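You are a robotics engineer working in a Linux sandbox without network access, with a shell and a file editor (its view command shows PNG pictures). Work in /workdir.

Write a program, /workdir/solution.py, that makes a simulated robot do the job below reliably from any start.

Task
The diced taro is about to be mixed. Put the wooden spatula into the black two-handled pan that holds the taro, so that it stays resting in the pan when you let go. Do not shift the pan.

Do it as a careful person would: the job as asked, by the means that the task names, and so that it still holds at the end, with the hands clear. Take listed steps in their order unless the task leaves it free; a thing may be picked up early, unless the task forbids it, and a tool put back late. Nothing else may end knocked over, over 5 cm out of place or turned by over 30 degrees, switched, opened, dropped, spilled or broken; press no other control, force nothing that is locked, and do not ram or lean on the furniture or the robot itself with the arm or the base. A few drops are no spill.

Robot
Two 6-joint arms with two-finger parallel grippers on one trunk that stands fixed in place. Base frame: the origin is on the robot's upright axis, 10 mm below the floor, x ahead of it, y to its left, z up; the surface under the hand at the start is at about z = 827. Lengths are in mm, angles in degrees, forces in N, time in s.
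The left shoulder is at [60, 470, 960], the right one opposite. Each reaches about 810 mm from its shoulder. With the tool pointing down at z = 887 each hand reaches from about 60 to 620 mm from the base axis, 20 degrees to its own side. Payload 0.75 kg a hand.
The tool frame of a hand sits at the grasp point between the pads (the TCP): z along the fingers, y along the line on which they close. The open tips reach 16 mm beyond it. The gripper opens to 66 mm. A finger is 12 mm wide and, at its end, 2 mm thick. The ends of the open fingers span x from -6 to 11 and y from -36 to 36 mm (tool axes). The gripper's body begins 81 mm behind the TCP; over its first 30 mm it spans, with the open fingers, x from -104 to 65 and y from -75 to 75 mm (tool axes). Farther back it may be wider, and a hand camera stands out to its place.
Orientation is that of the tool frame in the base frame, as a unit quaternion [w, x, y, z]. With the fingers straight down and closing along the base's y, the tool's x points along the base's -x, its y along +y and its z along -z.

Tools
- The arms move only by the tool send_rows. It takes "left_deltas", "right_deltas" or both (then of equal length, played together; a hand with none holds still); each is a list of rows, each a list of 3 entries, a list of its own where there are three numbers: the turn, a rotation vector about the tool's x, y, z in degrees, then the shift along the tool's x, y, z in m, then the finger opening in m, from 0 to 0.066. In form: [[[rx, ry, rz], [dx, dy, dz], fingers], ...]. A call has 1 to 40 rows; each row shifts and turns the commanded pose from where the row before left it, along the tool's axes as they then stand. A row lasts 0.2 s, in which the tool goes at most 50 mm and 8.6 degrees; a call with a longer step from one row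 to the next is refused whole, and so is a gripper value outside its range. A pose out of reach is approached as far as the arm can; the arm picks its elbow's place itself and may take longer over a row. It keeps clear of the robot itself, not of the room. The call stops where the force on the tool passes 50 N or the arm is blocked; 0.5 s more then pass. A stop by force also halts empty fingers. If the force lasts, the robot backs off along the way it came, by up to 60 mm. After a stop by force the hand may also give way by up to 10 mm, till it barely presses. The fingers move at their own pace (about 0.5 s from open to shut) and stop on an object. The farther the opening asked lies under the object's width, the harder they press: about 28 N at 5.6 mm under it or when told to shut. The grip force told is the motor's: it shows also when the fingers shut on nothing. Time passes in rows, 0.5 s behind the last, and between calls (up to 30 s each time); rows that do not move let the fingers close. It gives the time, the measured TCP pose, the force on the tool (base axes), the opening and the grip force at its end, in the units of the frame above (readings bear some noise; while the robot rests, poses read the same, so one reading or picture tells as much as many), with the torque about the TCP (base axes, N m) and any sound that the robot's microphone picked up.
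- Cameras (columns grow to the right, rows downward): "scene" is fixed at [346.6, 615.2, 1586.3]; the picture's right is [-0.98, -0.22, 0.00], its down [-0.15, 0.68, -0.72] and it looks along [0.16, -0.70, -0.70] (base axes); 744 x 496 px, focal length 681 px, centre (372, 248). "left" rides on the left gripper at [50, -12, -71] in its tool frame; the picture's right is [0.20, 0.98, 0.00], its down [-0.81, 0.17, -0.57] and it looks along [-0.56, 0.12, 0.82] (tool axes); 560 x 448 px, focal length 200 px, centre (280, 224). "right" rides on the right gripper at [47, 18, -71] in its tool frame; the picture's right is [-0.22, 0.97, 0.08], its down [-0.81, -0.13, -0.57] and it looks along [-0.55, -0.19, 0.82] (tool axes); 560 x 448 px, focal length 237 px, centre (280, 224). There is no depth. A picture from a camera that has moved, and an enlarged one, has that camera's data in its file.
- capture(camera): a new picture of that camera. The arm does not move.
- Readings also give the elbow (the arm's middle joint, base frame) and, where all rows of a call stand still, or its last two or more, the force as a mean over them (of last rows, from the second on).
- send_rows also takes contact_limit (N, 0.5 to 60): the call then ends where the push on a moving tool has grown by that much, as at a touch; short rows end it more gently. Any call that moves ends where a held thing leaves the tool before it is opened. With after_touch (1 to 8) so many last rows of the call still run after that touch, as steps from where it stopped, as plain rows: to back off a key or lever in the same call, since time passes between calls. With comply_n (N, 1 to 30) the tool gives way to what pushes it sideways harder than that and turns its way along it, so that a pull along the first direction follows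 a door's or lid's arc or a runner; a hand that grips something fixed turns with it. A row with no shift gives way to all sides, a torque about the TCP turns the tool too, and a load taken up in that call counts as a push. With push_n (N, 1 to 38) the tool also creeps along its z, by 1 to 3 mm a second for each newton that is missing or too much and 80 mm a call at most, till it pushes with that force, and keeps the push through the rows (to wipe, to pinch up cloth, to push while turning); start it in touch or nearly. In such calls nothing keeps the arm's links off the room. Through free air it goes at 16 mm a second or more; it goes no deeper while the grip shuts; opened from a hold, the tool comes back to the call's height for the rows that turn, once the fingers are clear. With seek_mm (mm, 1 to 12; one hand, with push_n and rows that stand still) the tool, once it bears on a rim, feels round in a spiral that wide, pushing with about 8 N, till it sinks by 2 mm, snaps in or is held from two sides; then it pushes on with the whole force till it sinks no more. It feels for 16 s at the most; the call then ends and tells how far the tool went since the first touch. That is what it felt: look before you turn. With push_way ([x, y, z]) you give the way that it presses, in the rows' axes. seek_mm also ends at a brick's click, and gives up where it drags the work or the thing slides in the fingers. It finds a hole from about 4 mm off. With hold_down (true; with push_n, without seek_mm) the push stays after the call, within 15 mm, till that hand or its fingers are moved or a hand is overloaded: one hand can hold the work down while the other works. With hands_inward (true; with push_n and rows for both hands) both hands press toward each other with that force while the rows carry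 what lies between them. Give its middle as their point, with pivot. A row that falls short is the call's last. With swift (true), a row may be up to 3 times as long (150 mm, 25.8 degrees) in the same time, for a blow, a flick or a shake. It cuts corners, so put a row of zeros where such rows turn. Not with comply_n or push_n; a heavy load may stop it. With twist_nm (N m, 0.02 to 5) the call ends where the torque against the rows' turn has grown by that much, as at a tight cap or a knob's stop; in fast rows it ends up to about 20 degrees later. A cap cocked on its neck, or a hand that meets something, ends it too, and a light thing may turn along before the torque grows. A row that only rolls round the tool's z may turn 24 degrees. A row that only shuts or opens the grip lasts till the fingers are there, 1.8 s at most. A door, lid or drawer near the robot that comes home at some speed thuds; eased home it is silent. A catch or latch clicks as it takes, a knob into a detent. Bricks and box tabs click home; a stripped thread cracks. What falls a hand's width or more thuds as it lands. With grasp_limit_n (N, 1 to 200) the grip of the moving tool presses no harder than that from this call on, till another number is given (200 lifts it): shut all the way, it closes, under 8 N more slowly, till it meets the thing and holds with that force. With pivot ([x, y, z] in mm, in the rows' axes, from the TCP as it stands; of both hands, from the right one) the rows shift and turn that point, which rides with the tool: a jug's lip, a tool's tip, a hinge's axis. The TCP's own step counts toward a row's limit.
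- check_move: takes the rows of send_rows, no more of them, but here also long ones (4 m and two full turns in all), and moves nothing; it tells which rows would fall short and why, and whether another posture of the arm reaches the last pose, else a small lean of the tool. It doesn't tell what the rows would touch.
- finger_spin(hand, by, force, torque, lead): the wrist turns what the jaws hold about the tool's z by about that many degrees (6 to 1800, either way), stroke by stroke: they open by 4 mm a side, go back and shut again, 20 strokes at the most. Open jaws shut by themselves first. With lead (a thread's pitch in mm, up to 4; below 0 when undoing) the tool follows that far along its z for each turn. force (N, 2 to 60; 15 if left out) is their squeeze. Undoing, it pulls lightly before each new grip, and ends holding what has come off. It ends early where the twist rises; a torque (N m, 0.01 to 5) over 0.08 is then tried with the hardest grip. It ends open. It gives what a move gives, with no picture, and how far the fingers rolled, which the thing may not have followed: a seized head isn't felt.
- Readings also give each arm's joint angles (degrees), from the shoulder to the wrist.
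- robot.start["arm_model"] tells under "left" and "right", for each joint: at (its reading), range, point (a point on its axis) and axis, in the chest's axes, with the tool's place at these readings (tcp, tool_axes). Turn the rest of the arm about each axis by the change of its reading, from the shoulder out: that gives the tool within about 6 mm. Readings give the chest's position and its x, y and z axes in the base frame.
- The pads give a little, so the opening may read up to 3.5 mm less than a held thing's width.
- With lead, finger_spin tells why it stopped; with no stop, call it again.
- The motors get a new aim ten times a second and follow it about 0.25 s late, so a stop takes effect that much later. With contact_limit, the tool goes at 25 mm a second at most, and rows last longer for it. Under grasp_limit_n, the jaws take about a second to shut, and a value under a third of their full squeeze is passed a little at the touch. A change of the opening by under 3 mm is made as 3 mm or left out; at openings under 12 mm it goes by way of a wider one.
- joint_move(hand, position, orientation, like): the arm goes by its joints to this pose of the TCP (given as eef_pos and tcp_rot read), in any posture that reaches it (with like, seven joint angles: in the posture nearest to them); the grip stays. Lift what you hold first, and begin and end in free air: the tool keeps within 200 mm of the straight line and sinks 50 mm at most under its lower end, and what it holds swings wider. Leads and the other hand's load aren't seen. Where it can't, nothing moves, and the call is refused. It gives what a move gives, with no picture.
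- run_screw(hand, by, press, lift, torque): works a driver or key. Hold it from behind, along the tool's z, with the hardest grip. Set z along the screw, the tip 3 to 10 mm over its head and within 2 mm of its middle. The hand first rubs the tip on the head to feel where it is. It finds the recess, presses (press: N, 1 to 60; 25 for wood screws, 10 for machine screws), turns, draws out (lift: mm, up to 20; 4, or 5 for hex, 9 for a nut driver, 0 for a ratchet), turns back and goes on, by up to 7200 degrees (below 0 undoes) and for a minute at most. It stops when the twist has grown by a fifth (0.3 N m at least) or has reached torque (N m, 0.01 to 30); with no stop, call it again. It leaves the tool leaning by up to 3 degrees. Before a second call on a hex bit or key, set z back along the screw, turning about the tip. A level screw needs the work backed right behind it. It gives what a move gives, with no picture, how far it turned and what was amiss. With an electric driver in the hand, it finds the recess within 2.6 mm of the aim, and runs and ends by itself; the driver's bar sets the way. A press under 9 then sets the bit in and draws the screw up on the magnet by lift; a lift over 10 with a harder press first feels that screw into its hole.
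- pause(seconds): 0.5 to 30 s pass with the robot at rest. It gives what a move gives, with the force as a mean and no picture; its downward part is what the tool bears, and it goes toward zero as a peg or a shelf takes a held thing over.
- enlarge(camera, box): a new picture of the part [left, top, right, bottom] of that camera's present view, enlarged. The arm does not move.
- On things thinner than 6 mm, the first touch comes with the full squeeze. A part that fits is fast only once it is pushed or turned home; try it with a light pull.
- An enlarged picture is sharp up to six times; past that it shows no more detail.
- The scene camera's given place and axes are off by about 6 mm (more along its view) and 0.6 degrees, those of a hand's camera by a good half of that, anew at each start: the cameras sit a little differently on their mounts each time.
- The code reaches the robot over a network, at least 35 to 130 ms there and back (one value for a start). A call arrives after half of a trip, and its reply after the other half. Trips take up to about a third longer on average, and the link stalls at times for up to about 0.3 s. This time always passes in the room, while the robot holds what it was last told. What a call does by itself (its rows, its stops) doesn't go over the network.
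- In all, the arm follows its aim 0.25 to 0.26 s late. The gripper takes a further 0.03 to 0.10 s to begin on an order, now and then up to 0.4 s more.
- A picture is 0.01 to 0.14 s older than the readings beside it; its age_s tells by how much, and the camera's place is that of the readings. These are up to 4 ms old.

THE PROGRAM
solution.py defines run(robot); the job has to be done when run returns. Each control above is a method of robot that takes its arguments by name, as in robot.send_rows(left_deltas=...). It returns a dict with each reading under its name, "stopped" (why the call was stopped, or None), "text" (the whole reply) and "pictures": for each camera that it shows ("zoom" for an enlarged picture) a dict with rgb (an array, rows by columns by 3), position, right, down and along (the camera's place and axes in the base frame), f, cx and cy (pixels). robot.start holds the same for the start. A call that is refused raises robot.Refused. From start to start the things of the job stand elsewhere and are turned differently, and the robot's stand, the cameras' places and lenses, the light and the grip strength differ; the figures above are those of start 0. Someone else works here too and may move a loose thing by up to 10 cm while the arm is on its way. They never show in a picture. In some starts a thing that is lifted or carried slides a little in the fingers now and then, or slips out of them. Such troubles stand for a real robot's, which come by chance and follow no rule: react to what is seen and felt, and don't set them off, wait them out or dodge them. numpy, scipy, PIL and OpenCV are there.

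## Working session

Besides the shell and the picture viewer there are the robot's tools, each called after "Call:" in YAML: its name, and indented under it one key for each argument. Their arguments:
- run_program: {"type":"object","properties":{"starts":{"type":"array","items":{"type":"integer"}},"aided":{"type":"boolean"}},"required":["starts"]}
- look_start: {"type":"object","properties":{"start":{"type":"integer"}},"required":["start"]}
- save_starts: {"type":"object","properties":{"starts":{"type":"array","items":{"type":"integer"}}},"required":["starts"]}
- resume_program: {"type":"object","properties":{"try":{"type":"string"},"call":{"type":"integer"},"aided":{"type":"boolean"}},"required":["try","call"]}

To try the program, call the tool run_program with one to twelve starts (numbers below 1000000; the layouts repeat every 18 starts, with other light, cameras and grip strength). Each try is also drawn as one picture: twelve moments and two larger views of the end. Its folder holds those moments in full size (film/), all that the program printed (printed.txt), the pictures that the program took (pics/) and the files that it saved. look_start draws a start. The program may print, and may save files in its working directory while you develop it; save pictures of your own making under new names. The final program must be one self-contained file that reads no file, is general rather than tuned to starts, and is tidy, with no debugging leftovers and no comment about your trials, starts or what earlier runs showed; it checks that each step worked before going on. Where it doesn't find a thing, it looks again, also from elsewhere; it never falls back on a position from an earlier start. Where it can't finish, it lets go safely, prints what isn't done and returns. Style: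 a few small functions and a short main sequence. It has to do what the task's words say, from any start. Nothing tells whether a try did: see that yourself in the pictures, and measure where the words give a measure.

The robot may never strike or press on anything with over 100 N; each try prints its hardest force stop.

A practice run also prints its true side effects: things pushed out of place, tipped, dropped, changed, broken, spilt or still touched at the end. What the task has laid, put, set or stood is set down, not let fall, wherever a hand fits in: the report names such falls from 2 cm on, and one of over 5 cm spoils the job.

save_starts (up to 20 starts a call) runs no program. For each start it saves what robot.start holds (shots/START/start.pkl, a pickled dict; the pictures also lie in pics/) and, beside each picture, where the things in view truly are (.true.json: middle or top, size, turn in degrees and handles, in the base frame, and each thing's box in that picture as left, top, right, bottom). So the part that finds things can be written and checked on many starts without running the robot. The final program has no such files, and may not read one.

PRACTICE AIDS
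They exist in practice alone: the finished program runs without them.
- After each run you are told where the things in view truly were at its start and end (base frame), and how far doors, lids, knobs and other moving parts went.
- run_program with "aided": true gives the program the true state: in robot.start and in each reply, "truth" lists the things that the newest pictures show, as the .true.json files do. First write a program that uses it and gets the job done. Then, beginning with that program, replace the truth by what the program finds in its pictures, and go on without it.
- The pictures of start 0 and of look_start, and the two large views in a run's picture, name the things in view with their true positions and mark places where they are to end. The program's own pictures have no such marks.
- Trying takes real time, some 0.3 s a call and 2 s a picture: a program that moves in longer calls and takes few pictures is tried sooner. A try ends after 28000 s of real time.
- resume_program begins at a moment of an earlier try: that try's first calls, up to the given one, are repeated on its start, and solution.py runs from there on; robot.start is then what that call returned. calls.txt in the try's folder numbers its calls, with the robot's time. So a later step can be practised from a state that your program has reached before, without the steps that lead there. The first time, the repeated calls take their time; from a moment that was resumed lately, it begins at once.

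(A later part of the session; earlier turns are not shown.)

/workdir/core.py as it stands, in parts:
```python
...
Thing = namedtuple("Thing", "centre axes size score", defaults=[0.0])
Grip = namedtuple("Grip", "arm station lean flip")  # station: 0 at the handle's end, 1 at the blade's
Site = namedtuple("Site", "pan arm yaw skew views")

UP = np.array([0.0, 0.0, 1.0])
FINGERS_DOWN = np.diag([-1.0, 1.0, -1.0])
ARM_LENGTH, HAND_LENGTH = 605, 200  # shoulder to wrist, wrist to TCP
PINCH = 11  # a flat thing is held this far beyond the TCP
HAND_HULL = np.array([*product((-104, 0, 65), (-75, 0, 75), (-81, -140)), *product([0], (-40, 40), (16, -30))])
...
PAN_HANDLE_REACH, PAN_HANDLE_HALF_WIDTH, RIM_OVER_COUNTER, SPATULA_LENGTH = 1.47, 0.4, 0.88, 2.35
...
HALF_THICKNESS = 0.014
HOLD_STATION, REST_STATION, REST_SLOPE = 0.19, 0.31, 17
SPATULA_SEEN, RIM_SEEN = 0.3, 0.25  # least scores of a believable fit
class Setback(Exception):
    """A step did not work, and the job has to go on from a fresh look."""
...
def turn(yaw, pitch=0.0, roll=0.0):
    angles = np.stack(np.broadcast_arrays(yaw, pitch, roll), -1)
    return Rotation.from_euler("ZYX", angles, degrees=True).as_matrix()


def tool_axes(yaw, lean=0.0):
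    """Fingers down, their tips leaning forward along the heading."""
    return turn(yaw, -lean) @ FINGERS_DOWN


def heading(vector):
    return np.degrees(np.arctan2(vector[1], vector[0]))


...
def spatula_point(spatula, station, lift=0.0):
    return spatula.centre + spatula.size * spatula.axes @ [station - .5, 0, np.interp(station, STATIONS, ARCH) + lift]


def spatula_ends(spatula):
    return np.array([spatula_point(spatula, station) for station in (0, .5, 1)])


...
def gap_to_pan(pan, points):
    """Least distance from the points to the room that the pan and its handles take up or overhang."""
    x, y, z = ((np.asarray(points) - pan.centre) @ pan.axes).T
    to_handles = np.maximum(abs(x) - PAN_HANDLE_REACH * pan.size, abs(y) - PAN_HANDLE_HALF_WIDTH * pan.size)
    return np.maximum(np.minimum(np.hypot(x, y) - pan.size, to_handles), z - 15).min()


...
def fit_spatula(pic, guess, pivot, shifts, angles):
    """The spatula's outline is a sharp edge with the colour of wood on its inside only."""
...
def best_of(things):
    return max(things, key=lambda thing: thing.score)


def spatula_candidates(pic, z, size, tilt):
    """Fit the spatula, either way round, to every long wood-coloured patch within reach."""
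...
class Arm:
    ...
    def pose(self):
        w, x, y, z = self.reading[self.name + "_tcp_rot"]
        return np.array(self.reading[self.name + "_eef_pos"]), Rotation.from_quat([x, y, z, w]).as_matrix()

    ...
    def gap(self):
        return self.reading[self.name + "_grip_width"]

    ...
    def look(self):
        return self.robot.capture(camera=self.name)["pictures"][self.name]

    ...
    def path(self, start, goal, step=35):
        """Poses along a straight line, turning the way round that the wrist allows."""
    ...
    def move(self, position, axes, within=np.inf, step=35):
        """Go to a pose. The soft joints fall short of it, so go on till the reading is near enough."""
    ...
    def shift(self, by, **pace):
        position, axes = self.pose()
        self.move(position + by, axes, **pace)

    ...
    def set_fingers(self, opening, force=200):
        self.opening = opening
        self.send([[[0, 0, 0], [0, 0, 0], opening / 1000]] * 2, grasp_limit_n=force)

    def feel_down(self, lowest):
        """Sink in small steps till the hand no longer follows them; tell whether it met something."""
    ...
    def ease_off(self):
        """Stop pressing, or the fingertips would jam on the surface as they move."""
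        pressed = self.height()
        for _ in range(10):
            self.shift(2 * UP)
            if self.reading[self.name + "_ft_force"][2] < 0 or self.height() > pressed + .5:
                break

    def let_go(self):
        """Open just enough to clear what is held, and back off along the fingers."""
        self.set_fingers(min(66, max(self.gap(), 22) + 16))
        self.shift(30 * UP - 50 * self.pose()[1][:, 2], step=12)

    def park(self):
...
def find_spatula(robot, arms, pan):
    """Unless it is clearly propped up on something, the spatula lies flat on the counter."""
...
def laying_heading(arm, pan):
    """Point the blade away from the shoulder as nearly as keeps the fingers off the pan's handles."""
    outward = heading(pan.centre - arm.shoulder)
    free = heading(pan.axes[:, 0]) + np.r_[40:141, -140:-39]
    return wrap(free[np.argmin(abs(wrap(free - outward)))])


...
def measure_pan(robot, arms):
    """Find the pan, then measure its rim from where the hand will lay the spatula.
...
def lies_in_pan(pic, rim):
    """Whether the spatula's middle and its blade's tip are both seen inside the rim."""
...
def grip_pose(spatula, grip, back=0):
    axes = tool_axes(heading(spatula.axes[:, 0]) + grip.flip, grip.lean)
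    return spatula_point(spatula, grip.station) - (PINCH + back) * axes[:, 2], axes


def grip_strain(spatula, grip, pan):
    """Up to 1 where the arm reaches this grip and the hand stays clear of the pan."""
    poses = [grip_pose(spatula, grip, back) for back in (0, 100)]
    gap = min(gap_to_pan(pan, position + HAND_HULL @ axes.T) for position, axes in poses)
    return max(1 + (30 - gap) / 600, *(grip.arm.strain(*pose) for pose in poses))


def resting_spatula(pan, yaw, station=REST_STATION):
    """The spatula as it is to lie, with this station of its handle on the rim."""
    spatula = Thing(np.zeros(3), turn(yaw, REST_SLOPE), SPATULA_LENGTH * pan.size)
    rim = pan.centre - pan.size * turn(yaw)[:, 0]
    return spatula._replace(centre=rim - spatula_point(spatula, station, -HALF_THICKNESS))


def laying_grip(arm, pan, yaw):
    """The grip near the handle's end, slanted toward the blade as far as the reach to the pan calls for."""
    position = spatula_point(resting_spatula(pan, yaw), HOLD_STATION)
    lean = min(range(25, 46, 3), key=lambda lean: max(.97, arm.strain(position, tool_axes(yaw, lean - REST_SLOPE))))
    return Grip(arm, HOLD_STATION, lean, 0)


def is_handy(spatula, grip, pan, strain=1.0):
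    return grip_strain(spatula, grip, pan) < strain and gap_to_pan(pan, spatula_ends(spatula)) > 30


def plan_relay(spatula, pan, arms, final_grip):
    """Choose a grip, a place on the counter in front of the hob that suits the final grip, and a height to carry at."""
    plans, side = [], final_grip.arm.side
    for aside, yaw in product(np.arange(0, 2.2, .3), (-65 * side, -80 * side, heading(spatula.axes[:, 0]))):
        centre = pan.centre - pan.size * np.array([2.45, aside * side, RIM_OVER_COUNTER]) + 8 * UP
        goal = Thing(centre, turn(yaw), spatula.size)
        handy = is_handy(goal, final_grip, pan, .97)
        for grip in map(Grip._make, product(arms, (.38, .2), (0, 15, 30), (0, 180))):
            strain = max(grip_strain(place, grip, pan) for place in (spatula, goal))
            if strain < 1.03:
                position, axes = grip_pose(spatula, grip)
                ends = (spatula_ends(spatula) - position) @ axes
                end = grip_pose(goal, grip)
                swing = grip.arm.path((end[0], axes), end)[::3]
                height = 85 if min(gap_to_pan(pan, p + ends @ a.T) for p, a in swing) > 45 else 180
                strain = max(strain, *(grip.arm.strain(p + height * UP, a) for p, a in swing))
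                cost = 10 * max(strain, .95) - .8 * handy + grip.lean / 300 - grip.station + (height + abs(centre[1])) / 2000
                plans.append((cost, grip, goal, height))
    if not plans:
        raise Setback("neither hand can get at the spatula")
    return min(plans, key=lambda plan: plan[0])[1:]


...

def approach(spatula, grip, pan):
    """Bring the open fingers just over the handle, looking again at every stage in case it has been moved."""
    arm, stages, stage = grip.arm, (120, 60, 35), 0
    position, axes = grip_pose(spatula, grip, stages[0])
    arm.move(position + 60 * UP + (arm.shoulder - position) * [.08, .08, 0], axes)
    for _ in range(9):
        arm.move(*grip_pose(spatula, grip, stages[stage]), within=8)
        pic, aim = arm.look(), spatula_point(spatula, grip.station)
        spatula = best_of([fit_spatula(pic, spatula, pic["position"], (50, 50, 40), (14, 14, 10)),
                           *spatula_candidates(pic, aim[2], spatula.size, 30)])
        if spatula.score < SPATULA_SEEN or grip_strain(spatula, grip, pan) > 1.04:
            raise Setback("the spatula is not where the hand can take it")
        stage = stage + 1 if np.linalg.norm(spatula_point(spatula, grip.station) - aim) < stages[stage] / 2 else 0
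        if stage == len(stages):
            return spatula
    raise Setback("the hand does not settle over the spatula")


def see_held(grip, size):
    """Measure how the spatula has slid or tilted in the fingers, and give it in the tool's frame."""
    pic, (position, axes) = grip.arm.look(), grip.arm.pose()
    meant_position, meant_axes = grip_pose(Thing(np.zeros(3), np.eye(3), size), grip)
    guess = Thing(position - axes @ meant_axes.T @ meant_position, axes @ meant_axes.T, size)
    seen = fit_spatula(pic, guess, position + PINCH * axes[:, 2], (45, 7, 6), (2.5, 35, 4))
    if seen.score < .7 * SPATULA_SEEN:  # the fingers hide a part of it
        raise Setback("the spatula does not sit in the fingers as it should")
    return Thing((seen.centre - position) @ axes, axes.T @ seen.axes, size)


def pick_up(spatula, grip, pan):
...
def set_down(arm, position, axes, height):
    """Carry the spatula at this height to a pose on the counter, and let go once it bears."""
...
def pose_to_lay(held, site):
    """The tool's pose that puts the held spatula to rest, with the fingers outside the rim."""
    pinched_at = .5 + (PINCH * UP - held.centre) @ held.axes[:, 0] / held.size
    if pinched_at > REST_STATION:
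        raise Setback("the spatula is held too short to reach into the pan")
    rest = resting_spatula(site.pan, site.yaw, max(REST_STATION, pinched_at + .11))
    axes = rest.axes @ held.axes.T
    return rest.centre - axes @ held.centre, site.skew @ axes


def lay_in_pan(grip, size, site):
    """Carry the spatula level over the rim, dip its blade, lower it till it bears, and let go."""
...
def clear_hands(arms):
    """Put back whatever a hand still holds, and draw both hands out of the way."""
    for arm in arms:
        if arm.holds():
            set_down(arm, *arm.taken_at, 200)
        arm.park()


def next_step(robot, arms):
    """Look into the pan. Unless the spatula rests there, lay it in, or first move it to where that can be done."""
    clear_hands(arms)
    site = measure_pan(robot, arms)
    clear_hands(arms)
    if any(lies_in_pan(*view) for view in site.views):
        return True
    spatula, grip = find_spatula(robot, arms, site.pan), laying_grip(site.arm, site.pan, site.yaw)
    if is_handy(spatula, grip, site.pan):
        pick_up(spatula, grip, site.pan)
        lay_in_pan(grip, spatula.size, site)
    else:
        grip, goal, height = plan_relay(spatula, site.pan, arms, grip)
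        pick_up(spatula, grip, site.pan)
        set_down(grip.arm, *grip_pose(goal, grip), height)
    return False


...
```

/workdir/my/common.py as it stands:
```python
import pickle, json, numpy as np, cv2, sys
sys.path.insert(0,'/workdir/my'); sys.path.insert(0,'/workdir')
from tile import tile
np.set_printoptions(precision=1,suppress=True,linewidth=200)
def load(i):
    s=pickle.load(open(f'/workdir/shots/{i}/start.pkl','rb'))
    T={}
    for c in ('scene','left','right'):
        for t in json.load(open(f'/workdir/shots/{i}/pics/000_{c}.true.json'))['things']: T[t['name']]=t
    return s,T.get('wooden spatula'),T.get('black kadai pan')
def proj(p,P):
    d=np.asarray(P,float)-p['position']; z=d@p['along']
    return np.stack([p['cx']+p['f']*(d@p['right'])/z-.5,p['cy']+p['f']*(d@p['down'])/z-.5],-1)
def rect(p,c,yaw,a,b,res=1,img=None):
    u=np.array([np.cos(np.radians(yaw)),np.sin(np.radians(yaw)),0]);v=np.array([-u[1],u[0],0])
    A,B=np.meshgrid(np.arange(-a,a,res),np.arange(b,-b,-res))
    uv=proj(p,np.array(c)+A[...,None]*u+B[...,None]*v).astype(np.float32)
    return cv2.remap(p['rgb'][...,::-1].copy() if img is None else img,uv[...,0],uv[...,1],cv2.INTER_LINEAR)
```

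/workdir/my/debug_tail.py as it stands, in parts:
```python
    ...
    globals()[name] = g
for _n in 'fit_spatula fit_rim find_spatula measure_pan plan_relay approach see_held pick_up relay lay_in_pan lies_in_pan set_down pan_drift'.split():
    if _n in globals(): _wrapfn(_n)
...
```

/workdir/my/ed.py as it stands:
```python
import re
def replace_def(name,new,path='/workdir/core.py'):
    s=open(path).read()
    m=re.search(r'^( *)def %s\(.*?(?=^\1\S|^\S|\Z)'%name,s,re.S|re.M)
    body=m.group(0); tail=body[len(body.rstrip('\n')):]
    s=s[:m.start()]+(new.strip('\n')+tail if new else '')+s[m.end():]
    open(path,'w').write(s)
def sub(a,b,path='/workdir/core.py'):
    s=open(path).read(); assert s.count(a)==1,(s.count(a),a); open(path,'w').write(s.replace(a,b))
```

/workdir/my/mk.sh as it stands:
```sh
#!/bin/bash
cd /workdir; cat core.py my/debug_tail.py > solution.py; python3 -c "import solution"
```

```bash
cd /workdir && grep -B9 'pick_up' runs/011_start15/log.txt | cut -c1-150;  echo; grep -B14 -A2 'RAISED' runs/011_start17/log.txt | cut -c1-150; echo; grep -h -B4 'pick_up -> None' runs/011_start1[0-2468]/log.txt | cut -c1-135
```

```text
  35.4    . l 1 [403.5  81.3 833.5] F [-2.5  6.5 10.5] w 52.9 j [ 33  90  35  47 -85] S[374  -3 822] y-102.0 t0 f814.0 P[705 184 890] y-88.0 t0  
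  36.2    . l 1 [403.3  81.4 833.5] F [-2.6  4.2  8.7] w 52.6 j [ 33  90  35  47 -85] S[374  -3 822] y-102.0 t0 f814.0 P[705 184 890] y-88.0 t0  
  37.0    . l 1 [403.2  81.5 833.4] F [-1.4  2.9  7.3] w 52.4 j [ 33  90  35  47 -85] S[374  -3 822] y-102.0 t0 f814.0 P[705 184 890] y-88.0 t0  
  37.7    . l 1 [403.1  81.7 833.3] F [-1.5  1.   3.8] w 51.9 j [ 33  90  35  47 -84] S[374  -3 822] y-102.0 t0 f814.0 P[705 184 890] y-88.0 t0  
  38.5    . l 1 [403.   81.8 833.3] F [0.2 0.7 1.5] w 51.8 j [ 33  90  35  47 -84] S[374  -3 822] y-102.0 t0 f814.0 P[705 184 890] y-88.0 t0  
  39.2    . l 1 [403.   81.5 833.2] F [ 0.1 -0.9 -0.8] w 51.4 j [ 33  90  35  47 -84] S[374  -3 822] y-102.0 t0 f814.0 P[705 184 890] y-88.0 t0  
  45.0    . l 2 [397.4  82.3 832.7] F [-1.  1.  6.] w 38.2 j [ 33  90  34  48 -83] S[374  -3 822] y-102.0 t0 f814.0 P[705 184 890] y-88.0 t0  
  46.5    . l 2 [398.7  82.6 833.1] F [ 4.3 -1.9  0.7] w 54.8 j [ 33  90  34  48 -84] S[374  -3 822] y-102.0 t0 f814.0 P[705 184 890] y-88.0 t0  
  48.5    . l 7 [401.4 107.2 892.1] F [-1.2 -1.2 -8.8] w 54.8 j [ 26  89  31  57 -80] S[374  -3 822] y-102.0 t0 f814.0 P[705 184 890] y-88.0 t0  
  48.5 pick_up RAISED the fingers missed the handle
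--
  85.4    . l 1 [405.   82.1 833.5] F [ 0.3  1.6 10. ] w 52.4 j [ 34  89  34  47 -84] S[374  -3 822] y-102.0 t0 f814.0 P[705 184 890] y-88.0 t0  
  86.1    . l 1 [404.8  82.2 833.4] F [1.4 2.  7.3] w 52.0 j [ 34  89  34  47 -84] S[374  -3 822] y-102.0 t0 f814.0 P[705 184 890] y-88.0 t0  
  86.9    . l 1 [404.6  82.4 833.3] F [-3.   4.3  4.8] w 51.4 j [ 34  89  34  47 -84] S[374  -3 822] y-102.0 t0 f814.0 P[705 184 890] y-88.0 t0  
  87.7    . l 1 [404.6  82.5 833.3] F [-2.9  3.8  4.8] w 51.4 j [ 34  89  34  47 -84] S[374  -3 822] y-102.0 t0 f814.0 P[705 184 890] y-88.0 t0  
  88.4    . l 1 [404.5  82.6 833.2] F [-2.2  2.8  0.6] w 51.1 j [ 34  89  34  47 -83] S[374  -3 822] y-102.0 t0 f814.0 P[705 184 890] y-88.0 t0  
  89.2    . l 1 [404.2  83.  833.1] F [-1.2  0.4 -1.7] w 51.1 j [ 34  89  34  47 -83] S[374  -3 822] y-102.0 t0 f814.0 P[705 184 890] y-88.0 t0  
  94.9    . l 2 [398.2  83.6 832.6] F [ 6.  -2.1  8.6] w 34.0 j [ 33  90  33  48 -83] S[375  -3 822] y-102.0 t0 f814.0 P[705 184 890] y-88.0 t0  
  96.5    . l 2 [399.7  83.8 833.1] F [ 2.4 -0.7  0.1] w 49.6 j [ 33  89  34  48 -83] S[375  -3 822] y-102.0 t0 f814.0 P[705 184 890] y-88.0 t0  
  98.5    . l 7 [402.4 108.7 890.9] F [-0.3  1.  -8.9] w 49.6 j [ 26  89  30  56 -80] S[375  -3 822] y-102.0 t0 f814.0 P[705 184 890] y-88.0 t0  
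  98.5 pick_up RAISED the fingers missed the handle
--
 132.6    . l 1 [403.   81.5 833.6] F [0.  2.5 9.8] w 52.2 j [ 33  90  35  47 -85] S[375  -3 822] y-102.0 t0 f814.0 P[705 184 890] y-88.0 t0  
 133.4    . l 1 [403.   81.5 833.6] F [-2.8  3.5  8.8] w 52.0 j [ 33  90  35  47 -85] S[375  -3 822] y-102.0 t0 f814.0 P[705 184 890] y-88.0 t0  
 134.2    . l 1 [402.9  81.6 833.5] F [0.2 2.  5.3] w 51.8 j [ 33  90  35  47 -85] S[375  -3 822] y-102.0 t0 f814.0 P[705 184 890] y-88.0 t0  
 134.9    . l 1 [402.8  81.8 833.4] F [0.4 0.1 3.1] w 51.4 j [ 33  90  35  47 -84] S[375  -3 822] y-102.0 t0 f814.0 P[705 184 890] y-88.0 t0  
 135.7    . l 1 [402.7  81.9 833.4] F [ 0.7 -0.5  1.1] w 51.1 j [ 33  90  35  47 -84] S[375  -3 822] y-102.0 t0 f814.0 P[705 184 890] y-88.0 t0  
 136.4    . l 1 [402.3  82.  833.3] F [-4.2  1.1 -0.5] w 51.1 j [ 33  90  34  47 -84] S[375  -3 822] y-102.0 t0 f814.0 P[705 184 890] y-88.0 t0  
 139.8    . l 2 [398.5  82.7 833. ] F [-4.9  3.9  2.1] w 21.8 j [ 33  90  34  48 -84] S[378  -4 822] y-103.0 t0 f814.0 P[705 184 890] y-88.0 t0  
 140.8    . l 2 [399.8  82.4 833.1] F [ 4.3 -3.   0.9] w 21.1 j [ 33  90  34  47 -84] S[380  -5 822] y-103.0 t0 f814.0 P[705 184 890] y-88.0 t0  
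 142.3    . l 5 [396.2  86.  859.4] F [-1.  -0.6 -8.4] w 21.1 j [ 31  88  31  52 -80] S[376  -2 848] y-103.0 t1 f839.0 P[705 184 890] y-88.0 t0  
 142.3 pick_up -> None | S[376  -2 848] y-103.0 t1 f839.0 P[705 184 890] y-88.0 t0 cpu0.9

 107.2    . l 1 [347.5 -66.  835.9] F [-6.2  9.5  4.9] w 51.9 j [ 40  80  14  27 -23] S[ 387 -162  829] y-66.0 t0 f821.0 P[700 108 897] y-94.0 t0  
 108.0    . l 1 [347.7 -66.2 834.4] F [-6.8 10.4  5.2] w 51.9 j [ 40  80  14  26 -23] S[ 387 -162  829] y-66.0 t0 f821.0 P[700 108 897] y-94.0 t0  
 108.7    . l 1 [347.9 -66.6 834.4] F [-8.1 13.6  8.8] w 51.9 j [ 40  80  14  26 -23] S[ 387 -162  829] y-66.0 t0 f821.0 P[700 108 897] y-94.0 t0  
 109.5    . l 1 [348.6 -67.4 834.6] F [-5.7  9.8  7.8] w 51.9 j [ 40  80  15  26 -23] S[ 387 -162  829] y-66.0 t0 f821.0 P[700 108 897] y-94.0 t0  
 110.2    . l 1 [348.6 -67.5 834.5] F [-3.2  5.9  7.3] w 51.9 j [ 40  80  15  26 -23] S[ 387 -162  829] y-66.0 t0 f821.0 P[700 108 897] y-94.0 t0  
 111.0    . l 1 [348.6 -67.4 834.5] F [-3.6  7.1  4.9] w 51.9 j [ 40  80  15  26 -23] S[ 387 -162  829] y-66.0 t0 f821.0 P[700 108 897] y-94.0 t0  
 111.8    . l 1 [348.5 -67.4 834.4] F [-4.7  7.   2.4] w 51.9 j [ 40  80  15  26 -23] S[ 387 -162  829] y-66.0 t0 f821.0 P[700 108 897] y-94.0 t0  
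 112.5    . l 1 [348.5 -67.4 834.4] F [-4.   7.8  2.1] w 51.9 j [ 40  80  14  26 -23] S[ 387 -162  829] y-66.0 t0 f821.0 P[700 108 897] y-94.0 t0  
 113.3    . l 1 [348.4 -67.3 834.4] F [-3.3  4.7 -1.6] w 51.9 j [ 40  80  14  26 -23] S[ 387 -162  829] y-66.0 t0 f821.0 P[700 108 897] y-94.0 t0  
 116.4    . l 2 [348.  -65.3 834. ] F [-1.5  1.5  0.9] w 21.9 j [ 40  79  14  27 -22] S[ 388 -161  829] y-67.0 t0 f821.0 P[700 108 897] y-94.0 t0  
 117.4    . l 2 [348.  -65.3 834. ] F [-1.1  1.3  1. ] w 21.3 j [ 40  79  14  27 -22] S[ 388 -161  829] y-67.0 t0 f821.0 P[700 108 897] y-94.0 t0  
 118.9    . l 5 [345.1 -61.7 856.6] F [ -0.7   1.2 -10.3] w 21.3 j [ 38  78  12  32 -20] S[ 385 -157  851] y-67.0 t0 f842.0 P[700 108 897] y-94.0 t0  
 118.9 pick_up -> None | S[ 385 -157  851] y-67.0 t0 f842.0 P[700 108 897] y-94.0 t0 cpu1.0
 120.9    . l 5 [343.7 -62.3 992.6] F [-0.3  0.  -0.2] w 0.0 j [ 30  65   8  53 -15] S[ 376 -146  829] y-68.0 t0 f821.0 P[700 108 897] y-94.0 t0 stopp
 120.9 lay_in_pan RAISED the spatula slipped out of the fingers
 122.1    . l 3 [ 326.6  -33.5 1051.3] F [-0.3  0.7 -8.3] w 0.0 j [ 22  65   7  62 -13] S[ 376 -146  829] y-68.0 t0 f821.0 P[700 108 897] y-94.0 t0  
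 124.6    . l 10 [ 180.8  268.4 1140. ] F [ 3.9 -9.3  6.9] w 66.0 j [-23  97   0 103  13] S[ 376 -146  829] y-68.0 t0 f821.0 P[700 108 897] y-94.0 t0 

  41.7    . r 1 [443.2 -31.3 832.6] F [-4.3 -5.4 -2.6] w 52.1 j [ 43  67   4  53 -16] S[422 -72 823] y-121.0 t0 f815.0 P[727 151 889] y
  44.6    . r 2 [441.  -32.4 832.6] F [-3.5 -3.4  0.5] w 23.0 j [ 43  67   4  53 -16] S[419 -70 823] y-121.0 t0 f815.0 P[727 151 889] y
  45.6    . r 2 [441.2 -32.5 832.6] F [-3.8 -5.7  0.5] w 22.2 j [ 43  67   4  53 -16] S[419 -71 823] y-121.0 t0 f815.0 P[727 151 889] y
  47.1    . r 5 [437.7 -35.9 855.6] F [-2.7 -3.1 -9.4] w 22.2 j [ 42  65   4  59 -16] S[415 -74 848] y-120.0 t1 f836.0 P[727 151 889] y
  47.1 pick_up -> None | S[415 -74 848] y-120.0 t1 f836.0 P[727 151 889] y-97.0 t0 cpu1.0
--
 116.5    . l 1 [386.6 -12.2 832.8] F [-0.1 -0.1 -1.7] w 52.1 j [ 35  94  53  14 -65] S[429 -89 823] y-67.0 t0 f815.0 P[727 151 889] y-
 119.7    . l 2 [385.7 -11.7 832.8] F [-0.1  0.6  0.3] w 21.5 j [ 34  94  53  14 -64] S[426 -90 823] y-66.0 t0 f815.0 P[727 151 889] y-
 120.6    . l 2 [385.2 -13.  833.7] F [ 4.6 -5.7  0.3] w 20.7 j [ 34  95  55  14 -67] S[425 -91 825] y-67.0 t1 f815.0 P[727 151 889] y-
 122.2    . l 5 [381.7  -6.8 856.7] F [-2.2  1.8 -9.1] w 20.7 j [ 31  94  39  18 -50] S[420 -85 846] y-67.0 t1 f835.0 P[727 151 889] y-
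 122.2 pick_up -> None | S[420 -85 846] y-67.0 t1 f835.0 P[727 151 889] y-97.0 t0 cpu1.0
--
  43.1    . l 1 [375.7  55.4 824.5] F [ 1.7 -4.3 -1.7] w 52.1 j [ 28 108  68  16 -88] S[412 -27 814] y-69.0 t0 f806.0 P[736 188 881] y-
  46.1    . l 2 [376.3  57.  824.5] F [ 0.3 -0.2  0.7] w 21.6 j [ 28 108  69  17 -88] S[410 -27 814] y-69.0 t0 f806.0 P[736 188 881] y-
  47.2    . l 2 [376.3  57.  824.5] F [ 6.  -3.2  1.4] w 20.9 j [ 28 108  69  17 -88] S[410 -27 814] y-69.0 t0 f806.0 P[736 188 881] y-
  48.8    . l 5 [371.9  62.5 850.4] F [  0.1  -0.5 -10.6] w 20.9 j [ 24 108  51  20 -70] S[405 -22 839] y-69.0 t1 f829.0 P[736 188 881]
  48.8 pick_up -> None | S[405 -22 839] y-69.0 t1 f829.0 P[736 188 881] y-97.0 t0 cpu1.0
--
  43.6    . r 1 [318.8 -95.  824.3] F [-3.9 -5.2 -0.6] w 51.9 j [ 31  91   0  57 -21] S[333 -68 816] y75.0 t0 f808.0 P[698  82 882] y-9
  46.4    . r 2 [318.7 -94.9 824.3] F [5.4 8.  1.8] w 23.3 j [ 31  91   0  57 -21] S[332 -67 816] y75.0 t0 f808.0 P[698  82 882] y-94.0
  47.9    . r 2 [318.7 -94.9 824.3] F [ 6.4 10.2  2.2] w 22.7 j [ 31  91   0  57 -21] S[332 -67 816] y75.0 t0 f808.0 P[698  82 882] y-9
  49.4    . r 5 [ 314.5 -101.1  853.6] F [-1.3 -2.5 -9.3] w 22.7 j [ 28  90   0  63 -21] S[328 -73 845] y75.0 t1 f834.0 P[698  82 882] 
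  49.4 pick_up -> None | S[328 -73 845] y75.0 t1 f834.0 P[698  82 882] y-94.0 t0 cpu1.0
--
 123.9    . l 1 [ 366.9 -104.1  826.3] F [ 1.6 -1.3 -0.3] w 51.9 j [ 46  72  12  21 -17] S[ 410 -185  816] y-67.0 t0 f808.0 P[698  82 8
 127.8    . l 2 [ 366.7 -103.   826.5] F [ 2.9 -8.   1.6] w 21.8 j [ 46  71  12  22 -17] S[ 409 -185  816] y-67.0 t0 f808.0 P[698  82 8
 128.8    . l 2 [ 366.2 -103.4  826.8] F [ 2.4 -4.8  1.4] w 20.9 j [ 46  71  12  22 -17] S[ 408 -186  816] y-67.0 t0 f808.0 P[698  82 8
 130.3    . l 5 [363.  -97.9 845.5] F [-0.9  0.5 -8.6] w 20.9 j [ 44  71  10  27 -15] S[ 403 -181  833] y-67.0 t2 f821.0 P[698  82 882]
 130.3 pick_up -> None | S[ 403 -181  833] y-67.0 t2 f821.0 P[698  82 882] y-94.0 t0 cpu1.0
--
  42.3    . r 1 [ 437.7 -130.3  859.4] F [-6.2 -7.4 -0.6] w 52.4 j [ 34  78 -16  64  83] S[ 406 -112  849] y151.0 t0 f841.0 P[697 111 9
  45.3    . r 2 [ 436.6 -131.2  859.1] F [-10.4 -10.3  -0.6] w 24.1 j [ 34  78 -16  65  83] S[ 405 -113  849] y151.0 t0 f841.0 P[697 11
  46.2    . r 2 [ 436.7 -131.3  859.1] F [-1.5 -1.7  0.8] w 23.5 j [ 35  78 -16  65  83] S[ 405 -113  849] y151.0 t0 f841.0 P[697 111 9
  47.8    . r 5 [ 435.  -134.4  885.7] F [-0.9 -1.9 -9.2] w 23.5 j [ 33  75 -16  71  81] S[ 404 -117  876] y150.0 t2 f866.0 P[697 111 9
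  47.8 pick_up -> None | S[ 404 -117  876] y150.0 t2 f866.0 P[697 111 918] y-94.0 t0 cpu1.0
--
 124.9    . l 1 [356.1  -1.3 861.3] F [ 0.9 -0.7 -2.6] w 52.0 j [ 28  98  18  17 -24] S[389 -88 849] y-65.0 t0 f841.0 P[697 111 918] y-
 128.3    . l 2 [350.5  -3.7 861.2] F [-4.4 -0.8  1.9] w 22.4 j [ 28  97  17  18 -23] S[387 -89 849] y-64.0 t0 f841.0 P[697 111 918] y-
 129.3    . l 2 [350.3  -3.7 861.2] F [-4.  -2.1  1.2] w 21.8 j [ 28  97  17  18 -23] S[386 -89 849] y-64.0 t0 f841.0 P[697 111 918] y-
 131.0    . l 5 [351.4   3.4 886.3] F [ 2.5 -3.8 -9.5] w 21.8 j [ 25  96  12  25 -19] S[388 -82 873] y-64.0 t1 f863.0 P[697 111 918] y-
 131.0 pick_up -> None | S[388 -82 873] y-64.0 t1 f863.0 P[697 111 918] y-94.0 t0 cpu0.9
--
  46.1    . l 1 [347.1   0.6 839.8] F [ 0.8 -1.6 -0.5] w 51.9 j [ 30  98  44  21 -61] S[356 -92 824] y-81.0 t0 f816.0 P[694  88 890] y-
  49.3    . l 2 [344.8   0.7 839.7] F [ 2.6 -3.2  0.7] w 21.4 j [ 30  98  43  21 -61] S[356 -92 824] y-81.0 t0 f816.0 P[694  88 890] y-
  50.3    . l 2 [344.6   0.3 840. ] F [ 3.3 -3.8  0.9] w 20.7 j [ 30  98  43  21 -61] S[356 -92 825] y-81.0 t0 f816.0 P[694  88 890] y-
  51.9    . l 5 [340.8   6.2 861.8] F [ -2.4   1.1 -11.1] w 20.7 j [ 27  97  34  26 -51] S[353 -85 845] y-81.0 t1 f836.0 P[694  88 890]
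  51.9 pick_up -> None | S[353 -85 845] y-81.0 t1 f836.0 P[694  88 890] y-96.0 t0 cpu1.9
--
  52.0    . r 1 [ 413.6 -135.7  843. ] F [ 3.4  3.9 -1. ] w 52.2 j [ 33  82   0  63 136] S[ 409 -100  835] y93.0 t0 f826.0 P[684 141 90
  55.0    . r 2 [ 412.6 -136.2  843. ] F [8.6 8.6 0.9] w 23.4 j [ 33  82   0  63 136] S[ 411 -100  835] y93.0 t0 f826.0 P[684 141 902] 
  56.1    . r 2 [ 412.6 -136.1  843. ] F [9.3 8.1 0.3] w 22.2 j [ 33  82   0  63 136] S[ 411 -100  835] y94.0 t2 f826.0 P[684 141 902] 
  57.7    . r 5 [ 409.1 -139.8  872.4] F [ -2.1  -0.6 -10.2] w 22.2 j [ 31  80   0  69 136] S[ 407 -103  864] y94.0 t1 f854.0 P[684 141
  57.7 pick_up -> None | S[ 407 -103  864] y94.0 t1 f854.0 P[684 141 902] y-84.0 t0 cpu1.0
--
 141.7    . l 1 [362.8 -17.9 847.9] F [ 1.5 -2.8 -1.1] w 51.9 j [34 85 -7 31 13] S[ 402 -108  835] y-57.0 t0 f826.0 P[684 141 902] y-84
 144.7    . l 2 [361. -17. 847.] F [ 4.3 -9.5  1.8] w 21.7 j [34 85 -6 32 12] S[ 402 -108  835] y-58.0 t0 f826.0 P[684 141 902] y-84.0 
 145.7    . l 2 [361.1 -16.9 847. ] F [-2.7  3.9 -0.3] w 20.7 j [34 85 -6 32 12] S[ 402 -108  835] y-58.0 t0 f826.0 P[684 141 902] y-84
 147.3    . l 5 [359.1 -10.6 869.9] F [-0.7  1.  -8.8] w 20.9 j [32 83 -5 38 11] S[ 401 -101  857] y-58.0 t1 f847.0 P[684 141 902] y-84
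 147.3 pick_up -> None | S[ 401 -101  857] y-58.0 t1 f847.0 P[684 141 902] y-84.0 t0 cpu1.1
```

```bash
cd /workdir/my && cat > e5.py <<'EOF'
from ed import *
sub('''Site = namedtuple("Site", "pan arm yaw skew views")
''','''Site = namedtuple("Site", "pan arm yaw skew views")
Plan = namedtuple("Plan", "grip goal height", defaults=[None, None])  # without a goal: straight into the pan
''')
replace_def('laying_grip','''
def laying_grip(site):
    """The grip near the handle's end, slanted toward the blade as far as the reach to the pan calls for."""
    position = spatula_point(resting_spatula(site, REST_STATION), HOLD_STATION)
    strains = {lean: site.arm.strain(position, tool_axes(site.yaw, lean - REST_SLOPE)) for lean in range(25, 46, 3)}
    return Grip(site.arm, HOLD_STATION, min(strains, key=lambda lean: max(.97, strains[lean])), 0)
''')
replace_def('resting_spatula','''
def resting_spatula(site, station):
    """The spatula as it is to lie, with this station of its handle on the rim."""
    spatula = Thing(np.zeros(3), turn(site.yaw, REST_SLOPE), SPATULA_LENGTH * site.pan.size)
    rim = site.pan.centre - site.pan.size * turn(site.yaw)[:, 0]
    return spatula._replace(centre=rim - spatula_point(spatula, station, -HALF_THICKNESS))
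''')
sub("resting_spatula(site.pan, site.yaw, max(","resting_spatula(site, max(")
replace_def('plan_relay','''
def swing(grip, spatula, goal, pan):
    """The height at which to turn the spatula over its goal, clear of the pan, and the strain of doing so."""
    (position, axes), end = grip_pose(spatula, grip), grip_pose(goal, grip)
    ends = (spatula_ends(spatula) - position) @ axes
    poses = grip.arm.path((end[0], axes), end)[::3]
    height = 85 if min(gap_to_pan(pan, p + ends @ a.T) for p, a in poses) > 45 else 180
    return height, max(grip.arm.strain(p + height * UP, a) for p, a in poses)


def choose_plan(spatula, site, arms):
    """Lay the spatula in at once if it lies right for that, else move it on the counter in front of the hob."""
    pan, side, last_grip, plans = site.pan, site.arm.side, laying_grip(site), []
    if is_handy(spatula, last_grip, pan):
        return Plan(last_grip)
    grips = [Grip(*choice) for choice in product(arms, (.38, .2), (0, 15, 30), (0, 180))]
    grips = [grip for grip in grips if grip_strain(spatula, grip, pan) < MOST_STRAIN]
    for aside, yaw in [*product(np.linspace(.6, 2.1, 6), (-65, -80)), (2.1, -115), (2.1, 65), (2.1, 115)]:
        centre = pan.centre - pan.size * np.array([2.45, aside * side, RIM_OVER_COUNTER]) + 8 * UP
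        goal = Thing(centre, turn(yaw * side), spatula.size)
        if np.abs(spatula_ends(goal) - spatula_ends(spatula)).max() < 40:
            continue
        detour = 0 if is_handy(goal, last_grip, pan, .97) else .5
        for grip in grips:
            height, strain = swing(grip, spatula, goal, pan)
            strain = max(.95, strain, grip_strain(spatula, grip, pan), grip_strain(goal, grip, pan))
            cost = 10 * strain + detour + grip.lean / 300 - grip.station + (height + abs(centre[1])) / 2000
            plans.append((cost, Plan(grip, goal, height)))
    if not plans:
        raise Setback("neither hand can get at the spatula")
    return min(plans, key=lambda plan: plan[0])[1]
''')
sub("PINCH = 11","MOST_STRAIN = 1.04\nPINCH = 11")
replace_def('approach','''
def approach(spatula, grip, pan):
    """Bring the open fingers just over the handle, looking again at every stage in case it has been moved."""
    arm, stages, stage = grip.arm, (120, 60, 35), 0
    position, axes = grip_pose(spatula, grip, stages[0])
    arm.move(position + 60 * UP + (arm.shoulder - position) * [.08, .08, 0], axes)
    for _ in range(9):
        arm.move(*grip_pose(spatula, grip, stages[stage]), within=8)
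        pic, aim = arm.look(), spatula_point(spatula, grip.station)
        spatula = best_of([fit_spatula(pic, spatula, pic["position"], (50, 50, 40), (14, 14, 10)),
                           *spatula_candidates(pic, aim[2], spatula.size, 30)])
        if spatula.score < SPATULA_SEEN:
            raise Setback("the hand does not see the spatula")
        stage = stage + 1 if np.linalg.norm(spatula_point(spatula, grip.station) - aim) < stages[stage] / 2 else 0
        if stage == len(stages) or grip_strain(spatula, grip, pan) >= MOST_STRAIN:
            return spatula
    raise Setback("the hand does not settle over the spatula")


def reach_for(spatula, site, arms):
    """Choose a plan and get the hand ready for it; choose anew if a closer look shows that it will not do."""
    for _ in range(3):
        plan = choose_plan(spatula, site, arms)
        spatula = approach(spatula, plan.grip, site.pan)
        if grip_strain(spatula, plan.grip, site.pan) < MOST_STRAIN:
            return spatula, plan
        plan.grip.arm.park()
    raise Setback("the spatula is not where a hand can take it")
''')
replace_def('pick_up','''
def pick_up(spatula, grip):
    """Pinch the handle with the fingertips just touching the counter, gently at first, and lift it a little."""
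    arm, (position, axes) = grip.arm, grip_pose(spatula, grip)
    arm.opening = 52
    arm.move(position + 22 * UP, axes, within=4, step=12)
    arm.feel_down(position[2] - 16)
    arm.taken_at = arm.pose()
    for _ in range(4):
        arm.ease_off()
        arm.set_fingers(0, force=7)
        if arm.gap() < 28:
            break
    if not 14 < arm.gap() < 34:
        arm.let_go()
        raise Setback("the fingers missed the handle")
    arm.set_fingers(0)
    arm.shift(45 * UP, step=10)
''')
replace_def('next_step','''
def next_step(robot, arms):
    """Tell whether the spatula rests in the pan. If not, lay it in, or move it to where that can be done from."""
    clear_hands(arms)
    site = measure_pan(robot, arms)
    clear_hands(arms)
    if any(lies_in_pan(*view) for view in site.views):
        return True
    spatula, plan = reach_for(find_spatula(robot, arms, site.pan), site, arms)
    pick_up(spatula, plan.grip)
    if plan.goal:
        set_down(plan.grip.arm, *grip_pose(plan.goal, plan.grip), plan.height)
    else:
        lay_in_pan(plan.grip, spatula.size, site)
    return False
''')
EOF
python3 e5.py; sed -i "s/plan_relay approach/choose_plan approach/" debug_tail.py; ./mk.sh; cat > t11.py <<'EOF'
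from common import *
import core
from core import *
from multiprocessing import Pool
class R: pass
def one(k):
    rng=np.random.default_rng(k); i=k%18
    s,sp,pan=load(i); r=R(); r.start=s; arms=[Arm(r,'left'),Arm(r,'right')]
    P=Thing(np.r_[pan['centre'][:2],pan['foot_top_z'][1]-15],turn(pan['yaw']+83),pan['size'][0]*.492)
    S=Thing(np.array(sp['centre']),turn(sp['yaw']),sp['size'][0])
    if k>=18:
        a=rng.uniform(0,360); S=S._replace(centre=S.centre+turn(a)[:,0]*rng.uniform(30,100))
        if k>=200: S=S._replace(axes=turn(rng.uniform(0,360)))
        d=S.centre-P.centre; e=spatula_ends(S)-P.centre
        if d[0]<-400 or ((e[:,0]>-165)&(e[:,1]>-170)).any(): return None
    site=Site(P,arms[0],laying_heading(arms[0],P),np.eye(3),[]); out=f'{k} L{i} {(S.centre-P.centre)[:2]} {heading(S.axes[:,0]):.0f}:'; worst=0
    for n in range(5):
        try: p=choose_plan(S,site,arms)
        except Setback: return 9,0,out+' NONE'
        if not p.goal: return n,worst,out
        g=p.grip; st=[grip_strain(S,g,P),swing(g,S,p.goal,P)[1],grip_strain(p.goal,g,P)]; worst=max(worst,*st)
        out+=f' [{g.arm.name} {g[1:]} y{p.goal.centre[1]:.0f} {heading(p.goal.axes[:,0]):.0f} h{p.height} %.2f %.2f %.2f]'%tuple(st); S=p.goal
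    return 5,worst,out
with Pool(2) as p: Rs=p.map(one,range(450))
for r in Rs[:18]: print(r[2])
Rs=[r for r in Rs if r]; print(np.bincount([r[0] for r in Rs]))
for r in Rs:
    if r[0]>2 or r[1]>1.01: print(r[2])
EOF
export OMP_NUM_THREADS=1 OPENBLAS_NUM_THREADS=1; time python3 t11.py
```

```text
0 L0 [-275. -241.] 93: [right (0.38, 0, 180) y-114 -65 h85 0.90 0.91 0.92]
1 L1 [-301. -268.] -171: [right (0.38, 0, 0) y-103 -65 h85 0.93 0.90 0.91]
2 L2 [-317.  -95.] -165: [left (0.38, 0, 0) y32 -65 h85 0.97 0.96 0.97]
3 L3 [-275. -166.] -51:
4 L4 [-230. -264.] 179: [right (0.38, 30, 180) y-43 -65 h85 0.89 0.91 0.91]
5 L5 [-322. -262.] 146: [right (0.38, 0, 180) y-98 -65 h85 0.82 0.90 0.91]
6 L6 [-327.  -98.] -120: [left (0.38, 0, 0) y33 -65 h85 0.97 0.95 0.96]
7 L7 [-382.  -71.] 91: [left (0.38, 0, 0) y85 -65 h180 0.95 0.97 0.94]
8 L8 [-330. -212.] 63: [right (0.38, 0, 0) y-135 -65 h85 0.83 0.83 0.85]
9 L9 [-364. -118.] -124: [left (0.38, 0, 0) y60 -65 h85 0.92 0.93 0.95]
10 L10 [-305. -223.] -121: [right (0.38, 15, 180) y-102 -65 h85 0.90 0.92 0.92]
11 L11 [-324. -215.] -69:
12 L12 [-365. -150.] 75: [right (0.38, 0, 0) y-170 -65 h85 0.88 0.85 0.86]
13 L13 [-254. -131.] 94: [right (0.2, 30, 0) y-95 65 h85 0.92 0.72 0.72] [right (0.38, 0, 0) y-95 -65 h85 0.92 0.98 0.99]
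14 L14 [-291. -223.] 151: [right (0.38, 0, 180) y-115 -65 h85 0.94 0.92 0.93]
15 L15 [-331. -187.] -102:
16 L16 [-265. -184.] -80: [right (0.38, 15, 180) y-56 -65 h85 0.95 0.95 0.94]
17 L17 [-298. -190.] 49: [right (0.38, 0, 0) y-149 -65 h85 0.89 0.88 0.88]
[ 96 262  15   0   0   7   0   0   0   4]
85 L13 [-193.4 -113.7] 94: [right (0.2, 30, 0) y-95 65 h85 1.03 0.72 0.72] [right (0.38, 0, 0) y-95 -65 h85 0.92 0.98 0.99]
88 L16 [-243.5 -107.8] -80: [right (0.38, 30, 180) y16 -65 h85 1.01 0.99 0.97]
112 L4 [-163.7 -204.5] 179: NONE
132 L6 [-273.1  -30.6] -120: [left (0.38, 15, 180) y105 -65 h85 1.04 0.99 1.04]
157 L13 [-261.4  -41. ] 94: [left (0.38, 0, 0) y51 -65 h180 1.03 1.03 0.97]
171 L9 [-297.5  -68.1] -124: [left (0.38, 0, 0) y23 -65 h85 1.02 0.98 0.99]
227 L11 [-388.3 -213.7] 62: [right (0.38, 0, 0) y-65 65 h85 0.90 0.94 0.95] [right (0.38, 15, 0) y-65 115 h85 0.82 0.95 0.94] [right (0.38, 15, 0) y-65 65 h85 0.94 0.91 0.82] [right (0.38, 15, 0) y-65 115 h85 0.82 0.95 0.94] [right (0.38, 15, 0) y-65 65 h85 0.94 0.91 0.82]
244 L10 [-253.7 -189.5] 122: [right (0.38, 30, 0) y-102 65 h85 1.03 0.85 0.69] [right (0.38, 0, 0) y-102 -65 h85 0.90 0.96 0.97]
245 L11 [-376.5 -180.5] 41: [right (0.38, 15, 0) y-65 65 h85 0.83 0.85 0.82] [right (0.38, 15, 0) y-65 115 h85 0.82 0.95 0.94] [right (0.38, 15, 0) y-65 65 h85 0.94 0.91 0.82] [right (0.38, 15, 0) y-65 115 h85 0.82 0.95 0.94] [right (0.38, 15, 0) y-65 65 h85 0.94 0.91 0.82]
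263 L11 [-344.  -182.3] 27: [right (0.38, 15, 0) y-65 65 h85 0.87 0.85 0.82] [right (0.38, 15, 0) y-65 115 h85 0.82 0.95 0.94] [right (0.38, 15, 0) y-65 65 h85 0.94 0.91 0.82] [right (0.38, 15, 0) y-65 115 h85 0.82 0.95 0.94] [right (0.38, 15, 0) y-65 65 h85 0.94 0.91 0.82]
273 L3 [-244.2  -84.9] -122: [left (0.38, 30, 180) y116 -80 h85 1.01 0.90 0.99]
283 L13 [-255.4 -183.4] 165: [right (0.38, 30, 180) y-22 -65 h85 1.01 1.01 0.97]
291 L3 [-252.7 -106.3] -92: [right (0.38, 30, 180) y7 -65 h85 1.01 0.89 0.93]
299 L11 [-337.4 -270.2] 10: [right (0.38, 0, 0) y-65 65 h85 0.89 0.94 0.95] [right (0.38, 15, 0) y-65 115 h85 0.82 0.95 0.94] [right (0.38, 15, 0) y-65 65 h85 0.94 0.91 0.82] [right (0.38, 15, 0) y-65 115 h85 0.82 0.95 0.94] [right (0.38, 15, 0) y-65 65 h85 0.94 0.91 0.82]
301 L13 [-289.7 -105.3] 125: [left (0.2, 15, 180) y51 -65 h85 1.04 0.96 1.04]
319 L13 [-232.5  -43.1] 105: [left (0.2, 15, 180) y88 -65 h85 1.03 0.94 1.02]
335 L11 [-353.3 -159.8] 86: [right (0.38, 15, 0) y-65 65 h85 0.90 0.87 0.82] [right (0.38, 15, 0) y-65 115 h85 0.82 0.95 0.94] [right (0.38, 15, 0) y-65 65 h85 0.94 0.91 0.82] [right (0.38, 15, 0) y-65 115 h85 0.82 0.95 0.94] [right (0.38, 15, 0) y-65 65 h85 0.94 0.91 0.82]
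337 L13 [-204.4 -122. ] -80: NONE
355 L13 [-234.4  -55.4] -98: NONE
373 L13 [-191.2 -155.4] -74: NONE
380 L2 [-310.5  -63.8] -121: [left (0.2, 30, 180) y107 -80 h85 1.03 0.92 1.00]
389 L11 [-256.9 -210.9] 151: [left (0.38, 30, 180) y-65 115 h85 1.00 1.05 1.01] [right (0.38, 15, 0) y-65 65 h85 0.94 0.91 0.82] [right (0.38, 15, 0) y-65 115 h85 0.82 0.95 0.94] [right (0.38, 15, 0) y-65 65 h85 0.94 0.91 0.82] [right (0.38, 15, 0) y-65 115 h85 0.82 0.95 0.94]
425 L11 [-288.  -192.6] 35: [right (0.38, 15, 0) y-65 65 h85 0.90 0.85 0.82] [right (0.38, 15, 0) y-65 115 h85 0.82 0.95 0.94] [right (0.38, 15, 0) y-65 65 h85 0.94 0.91 0.82] [right (0.38, 15, 0) y-65 115 h85 0.82 0.95 0.94] [right (0.38, 15, 0) y-65 65 h85 0.94 0.91 0.82]
real	0m50.015s
user	1m31.474s
sys	0m0.204s
```

```bash
cd /workdir/my && cat > e6.py <<'EOF'
from ed import *
replace_def('choose_plan','''
def staging_places(site, size):
    """Ways to lay the spatula along the strip of counter in front of the hob."""
    pan, side = site.pan, site.arm.side
    for ahead, aside, yaw in [*product([2.45], np.linspace(.6, 2.1, 6), [-65]),
                              *product([2.7], np.linspace(.6, 2.4, 7), [-77]), (2.6, 2.1, 70), (2.6, 2.1, -110)]:
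        centre = pan.centre - pan.size * np.array([ahead, aside * side, RIM_OVER_COUNTER]) + 8 * UP
        yield Thing(centre, turn(yaw * side), size)


def choose_plan(spatula, site, arms):
    """Lay the spatula in at once if it lies right for that; else move it to where it does, or at least into the open."""
    pan, last_grip, plans = site.pan, laying_grip(site), []
    if is_handy(spatula, last_grip, pan):
        return Plan(last_grip)
    grips = [Grip(*choice) for choice in product(arms, (.1, .2, .38, .45), (0, 15, 30, 45), (0, 180))]
    strains = {grip: grip_strain(spatula, grip, pan) for grip in grips}
    for goal in staging_places(site, spatula.size):
        detour = not is_handy(goal, last_grip, pan, .97)
        if detour and np.linalg.norm(goal.centre - spatula.centre) < 60:
            continue
        for grip in (grip for grip in grips if strains[grip] < MOST_STRAIN):
            height, strain = swing(grip, spatula, goal, pan)
            strain = max(.95, strain, strains[grip], grip_strain(goal, grip, pan))
            effort = grip.lean / 300 + abs(grip.station - .38) + (height + abs(goal.centre[1]) - 3 * goal.centre[0]) / 2000
            plans.append((10 * strain + .5 * detour + effort, Plan(grip, goal, height)))
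    if not plans:
        raise Setback("neither hand can get at the spatula")
    return min(plans, key=lambda plan: plan[0])[1]
''')
sub("if arm.gap() < 28:","if arm.gap() < 30:")
EOF
python3 e6.py; export OMP_NUM_THREADS=1 OPENBLAS_NUM_THREADS=1; time python3 t11.py
```

```text
0 L0 [-275. -241.] 93: [right (0.38, 0, 180) y-114 -65 h85 0.90 0.91 0.92]
1 L1 [-301. -268.] -171: [right (0.38, 0, 0) y-103 -65 h85 0.93 0.90 0.91]
2 L2 [-317.  -95.] -165: [left (0.38, 0, 0) y32 -65 h85 0.97 0.96 0.97]
3 L3 [-275. -166.] -51:
4 L4 [-230. -264.] 179: [right (0.38, 30, 180) y-43 -65 h85 0.89 0.91 0.91]
5 L5 [-322. -262.] 146: [right (0.38, 0, 180) y-98 -65 h85 0.82 0.90 0.91]
6 L6 [-327.  -98.] -120: [left (0.45, 0, 0) y69 -65 h85 0.94 0.94 0.95]
7 L7 [-382.  -71.] 91: [left (0.38, 0, 0) y85 -77 h180 0.95 0.94 0.91]
8 L8 [-330. -212.] 63: [right (0.38, 0, 0) y-135 -65 h85 0.83 0.83 0.85]
9 L9 [-364. -118.] -124: [left (0.38, 0, 0) y60 -65 h85 0.92 0.93 0.95]
10 L10 [-305. -223.] -121: [right (0.38, 15, 180) y-102 -65 h85 0.90 0.92 0.92]
11 L11 [-324. -215.] -69:
12 L12 [-365. -150.] 75: [right (0.38, 0, 0) y-170 -65 h85 0.88 0.85 0.86]
13 L13 [-254. -131.] 94: [right (0.38, 45, 0) y-95 70 h85 0.93 0.72 0.78] [right (0.38, 0, 0) y-132 -77 h85 0.90 0.92 0.93]
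14 L14 [-291. -223.] 151: [right (0.38, 0, 180) y-115 -65 h85 0.94 0.92 0.93]
15 L15 [-331. -187.] -102:
16 L16 [-265. -184.] -80: [right (0.38, 15, 180) y-56 -65 h85 0.95 0.95 0.94]
17 L17 [-298. -190.] 49: [right (0.38, 0, 0) y-149 -65 h85 0.89 0.88 0.88]
[ 96 278   8   0   0   0   0   0   0   2]
132 L6 [-273.1  -30.6] -120: [right (0.45, 45, 180) y-3 -65 h85 1.01 0.92 0.93]
157 L13 [-261.4  -41. ] 94: [left (0.45, 0, 0) y88 -65 h180 1.02 1.01 0.97]
244 L10 [-253.7 -189.5] 122: [right (0.45, 30, 0) y-138 -77 h85 1.03 0.96 1.03]
319 L13 [-232.5  -43.1] 105: [left (0.2, 15, 180) y88 -65 h85 1.03 0.94 1.02]
337 L13 [-204.4 -122. ] -80: NONE
355 L13 [-234.4  -55.4] -98: [left (0.1, 30, 0) y15 -65 h85 1.04 0.76 0.94]
373 L13 [-191.2 -155.4] -74: NONE
389 L11 [-256.9 -210.9] 151: [right (0.38, 45, 180) y-29 -65 h85 1.03 1.02 0.94]
real	1m33.946s
user	2m54.050s
sys	0m0.225s
```

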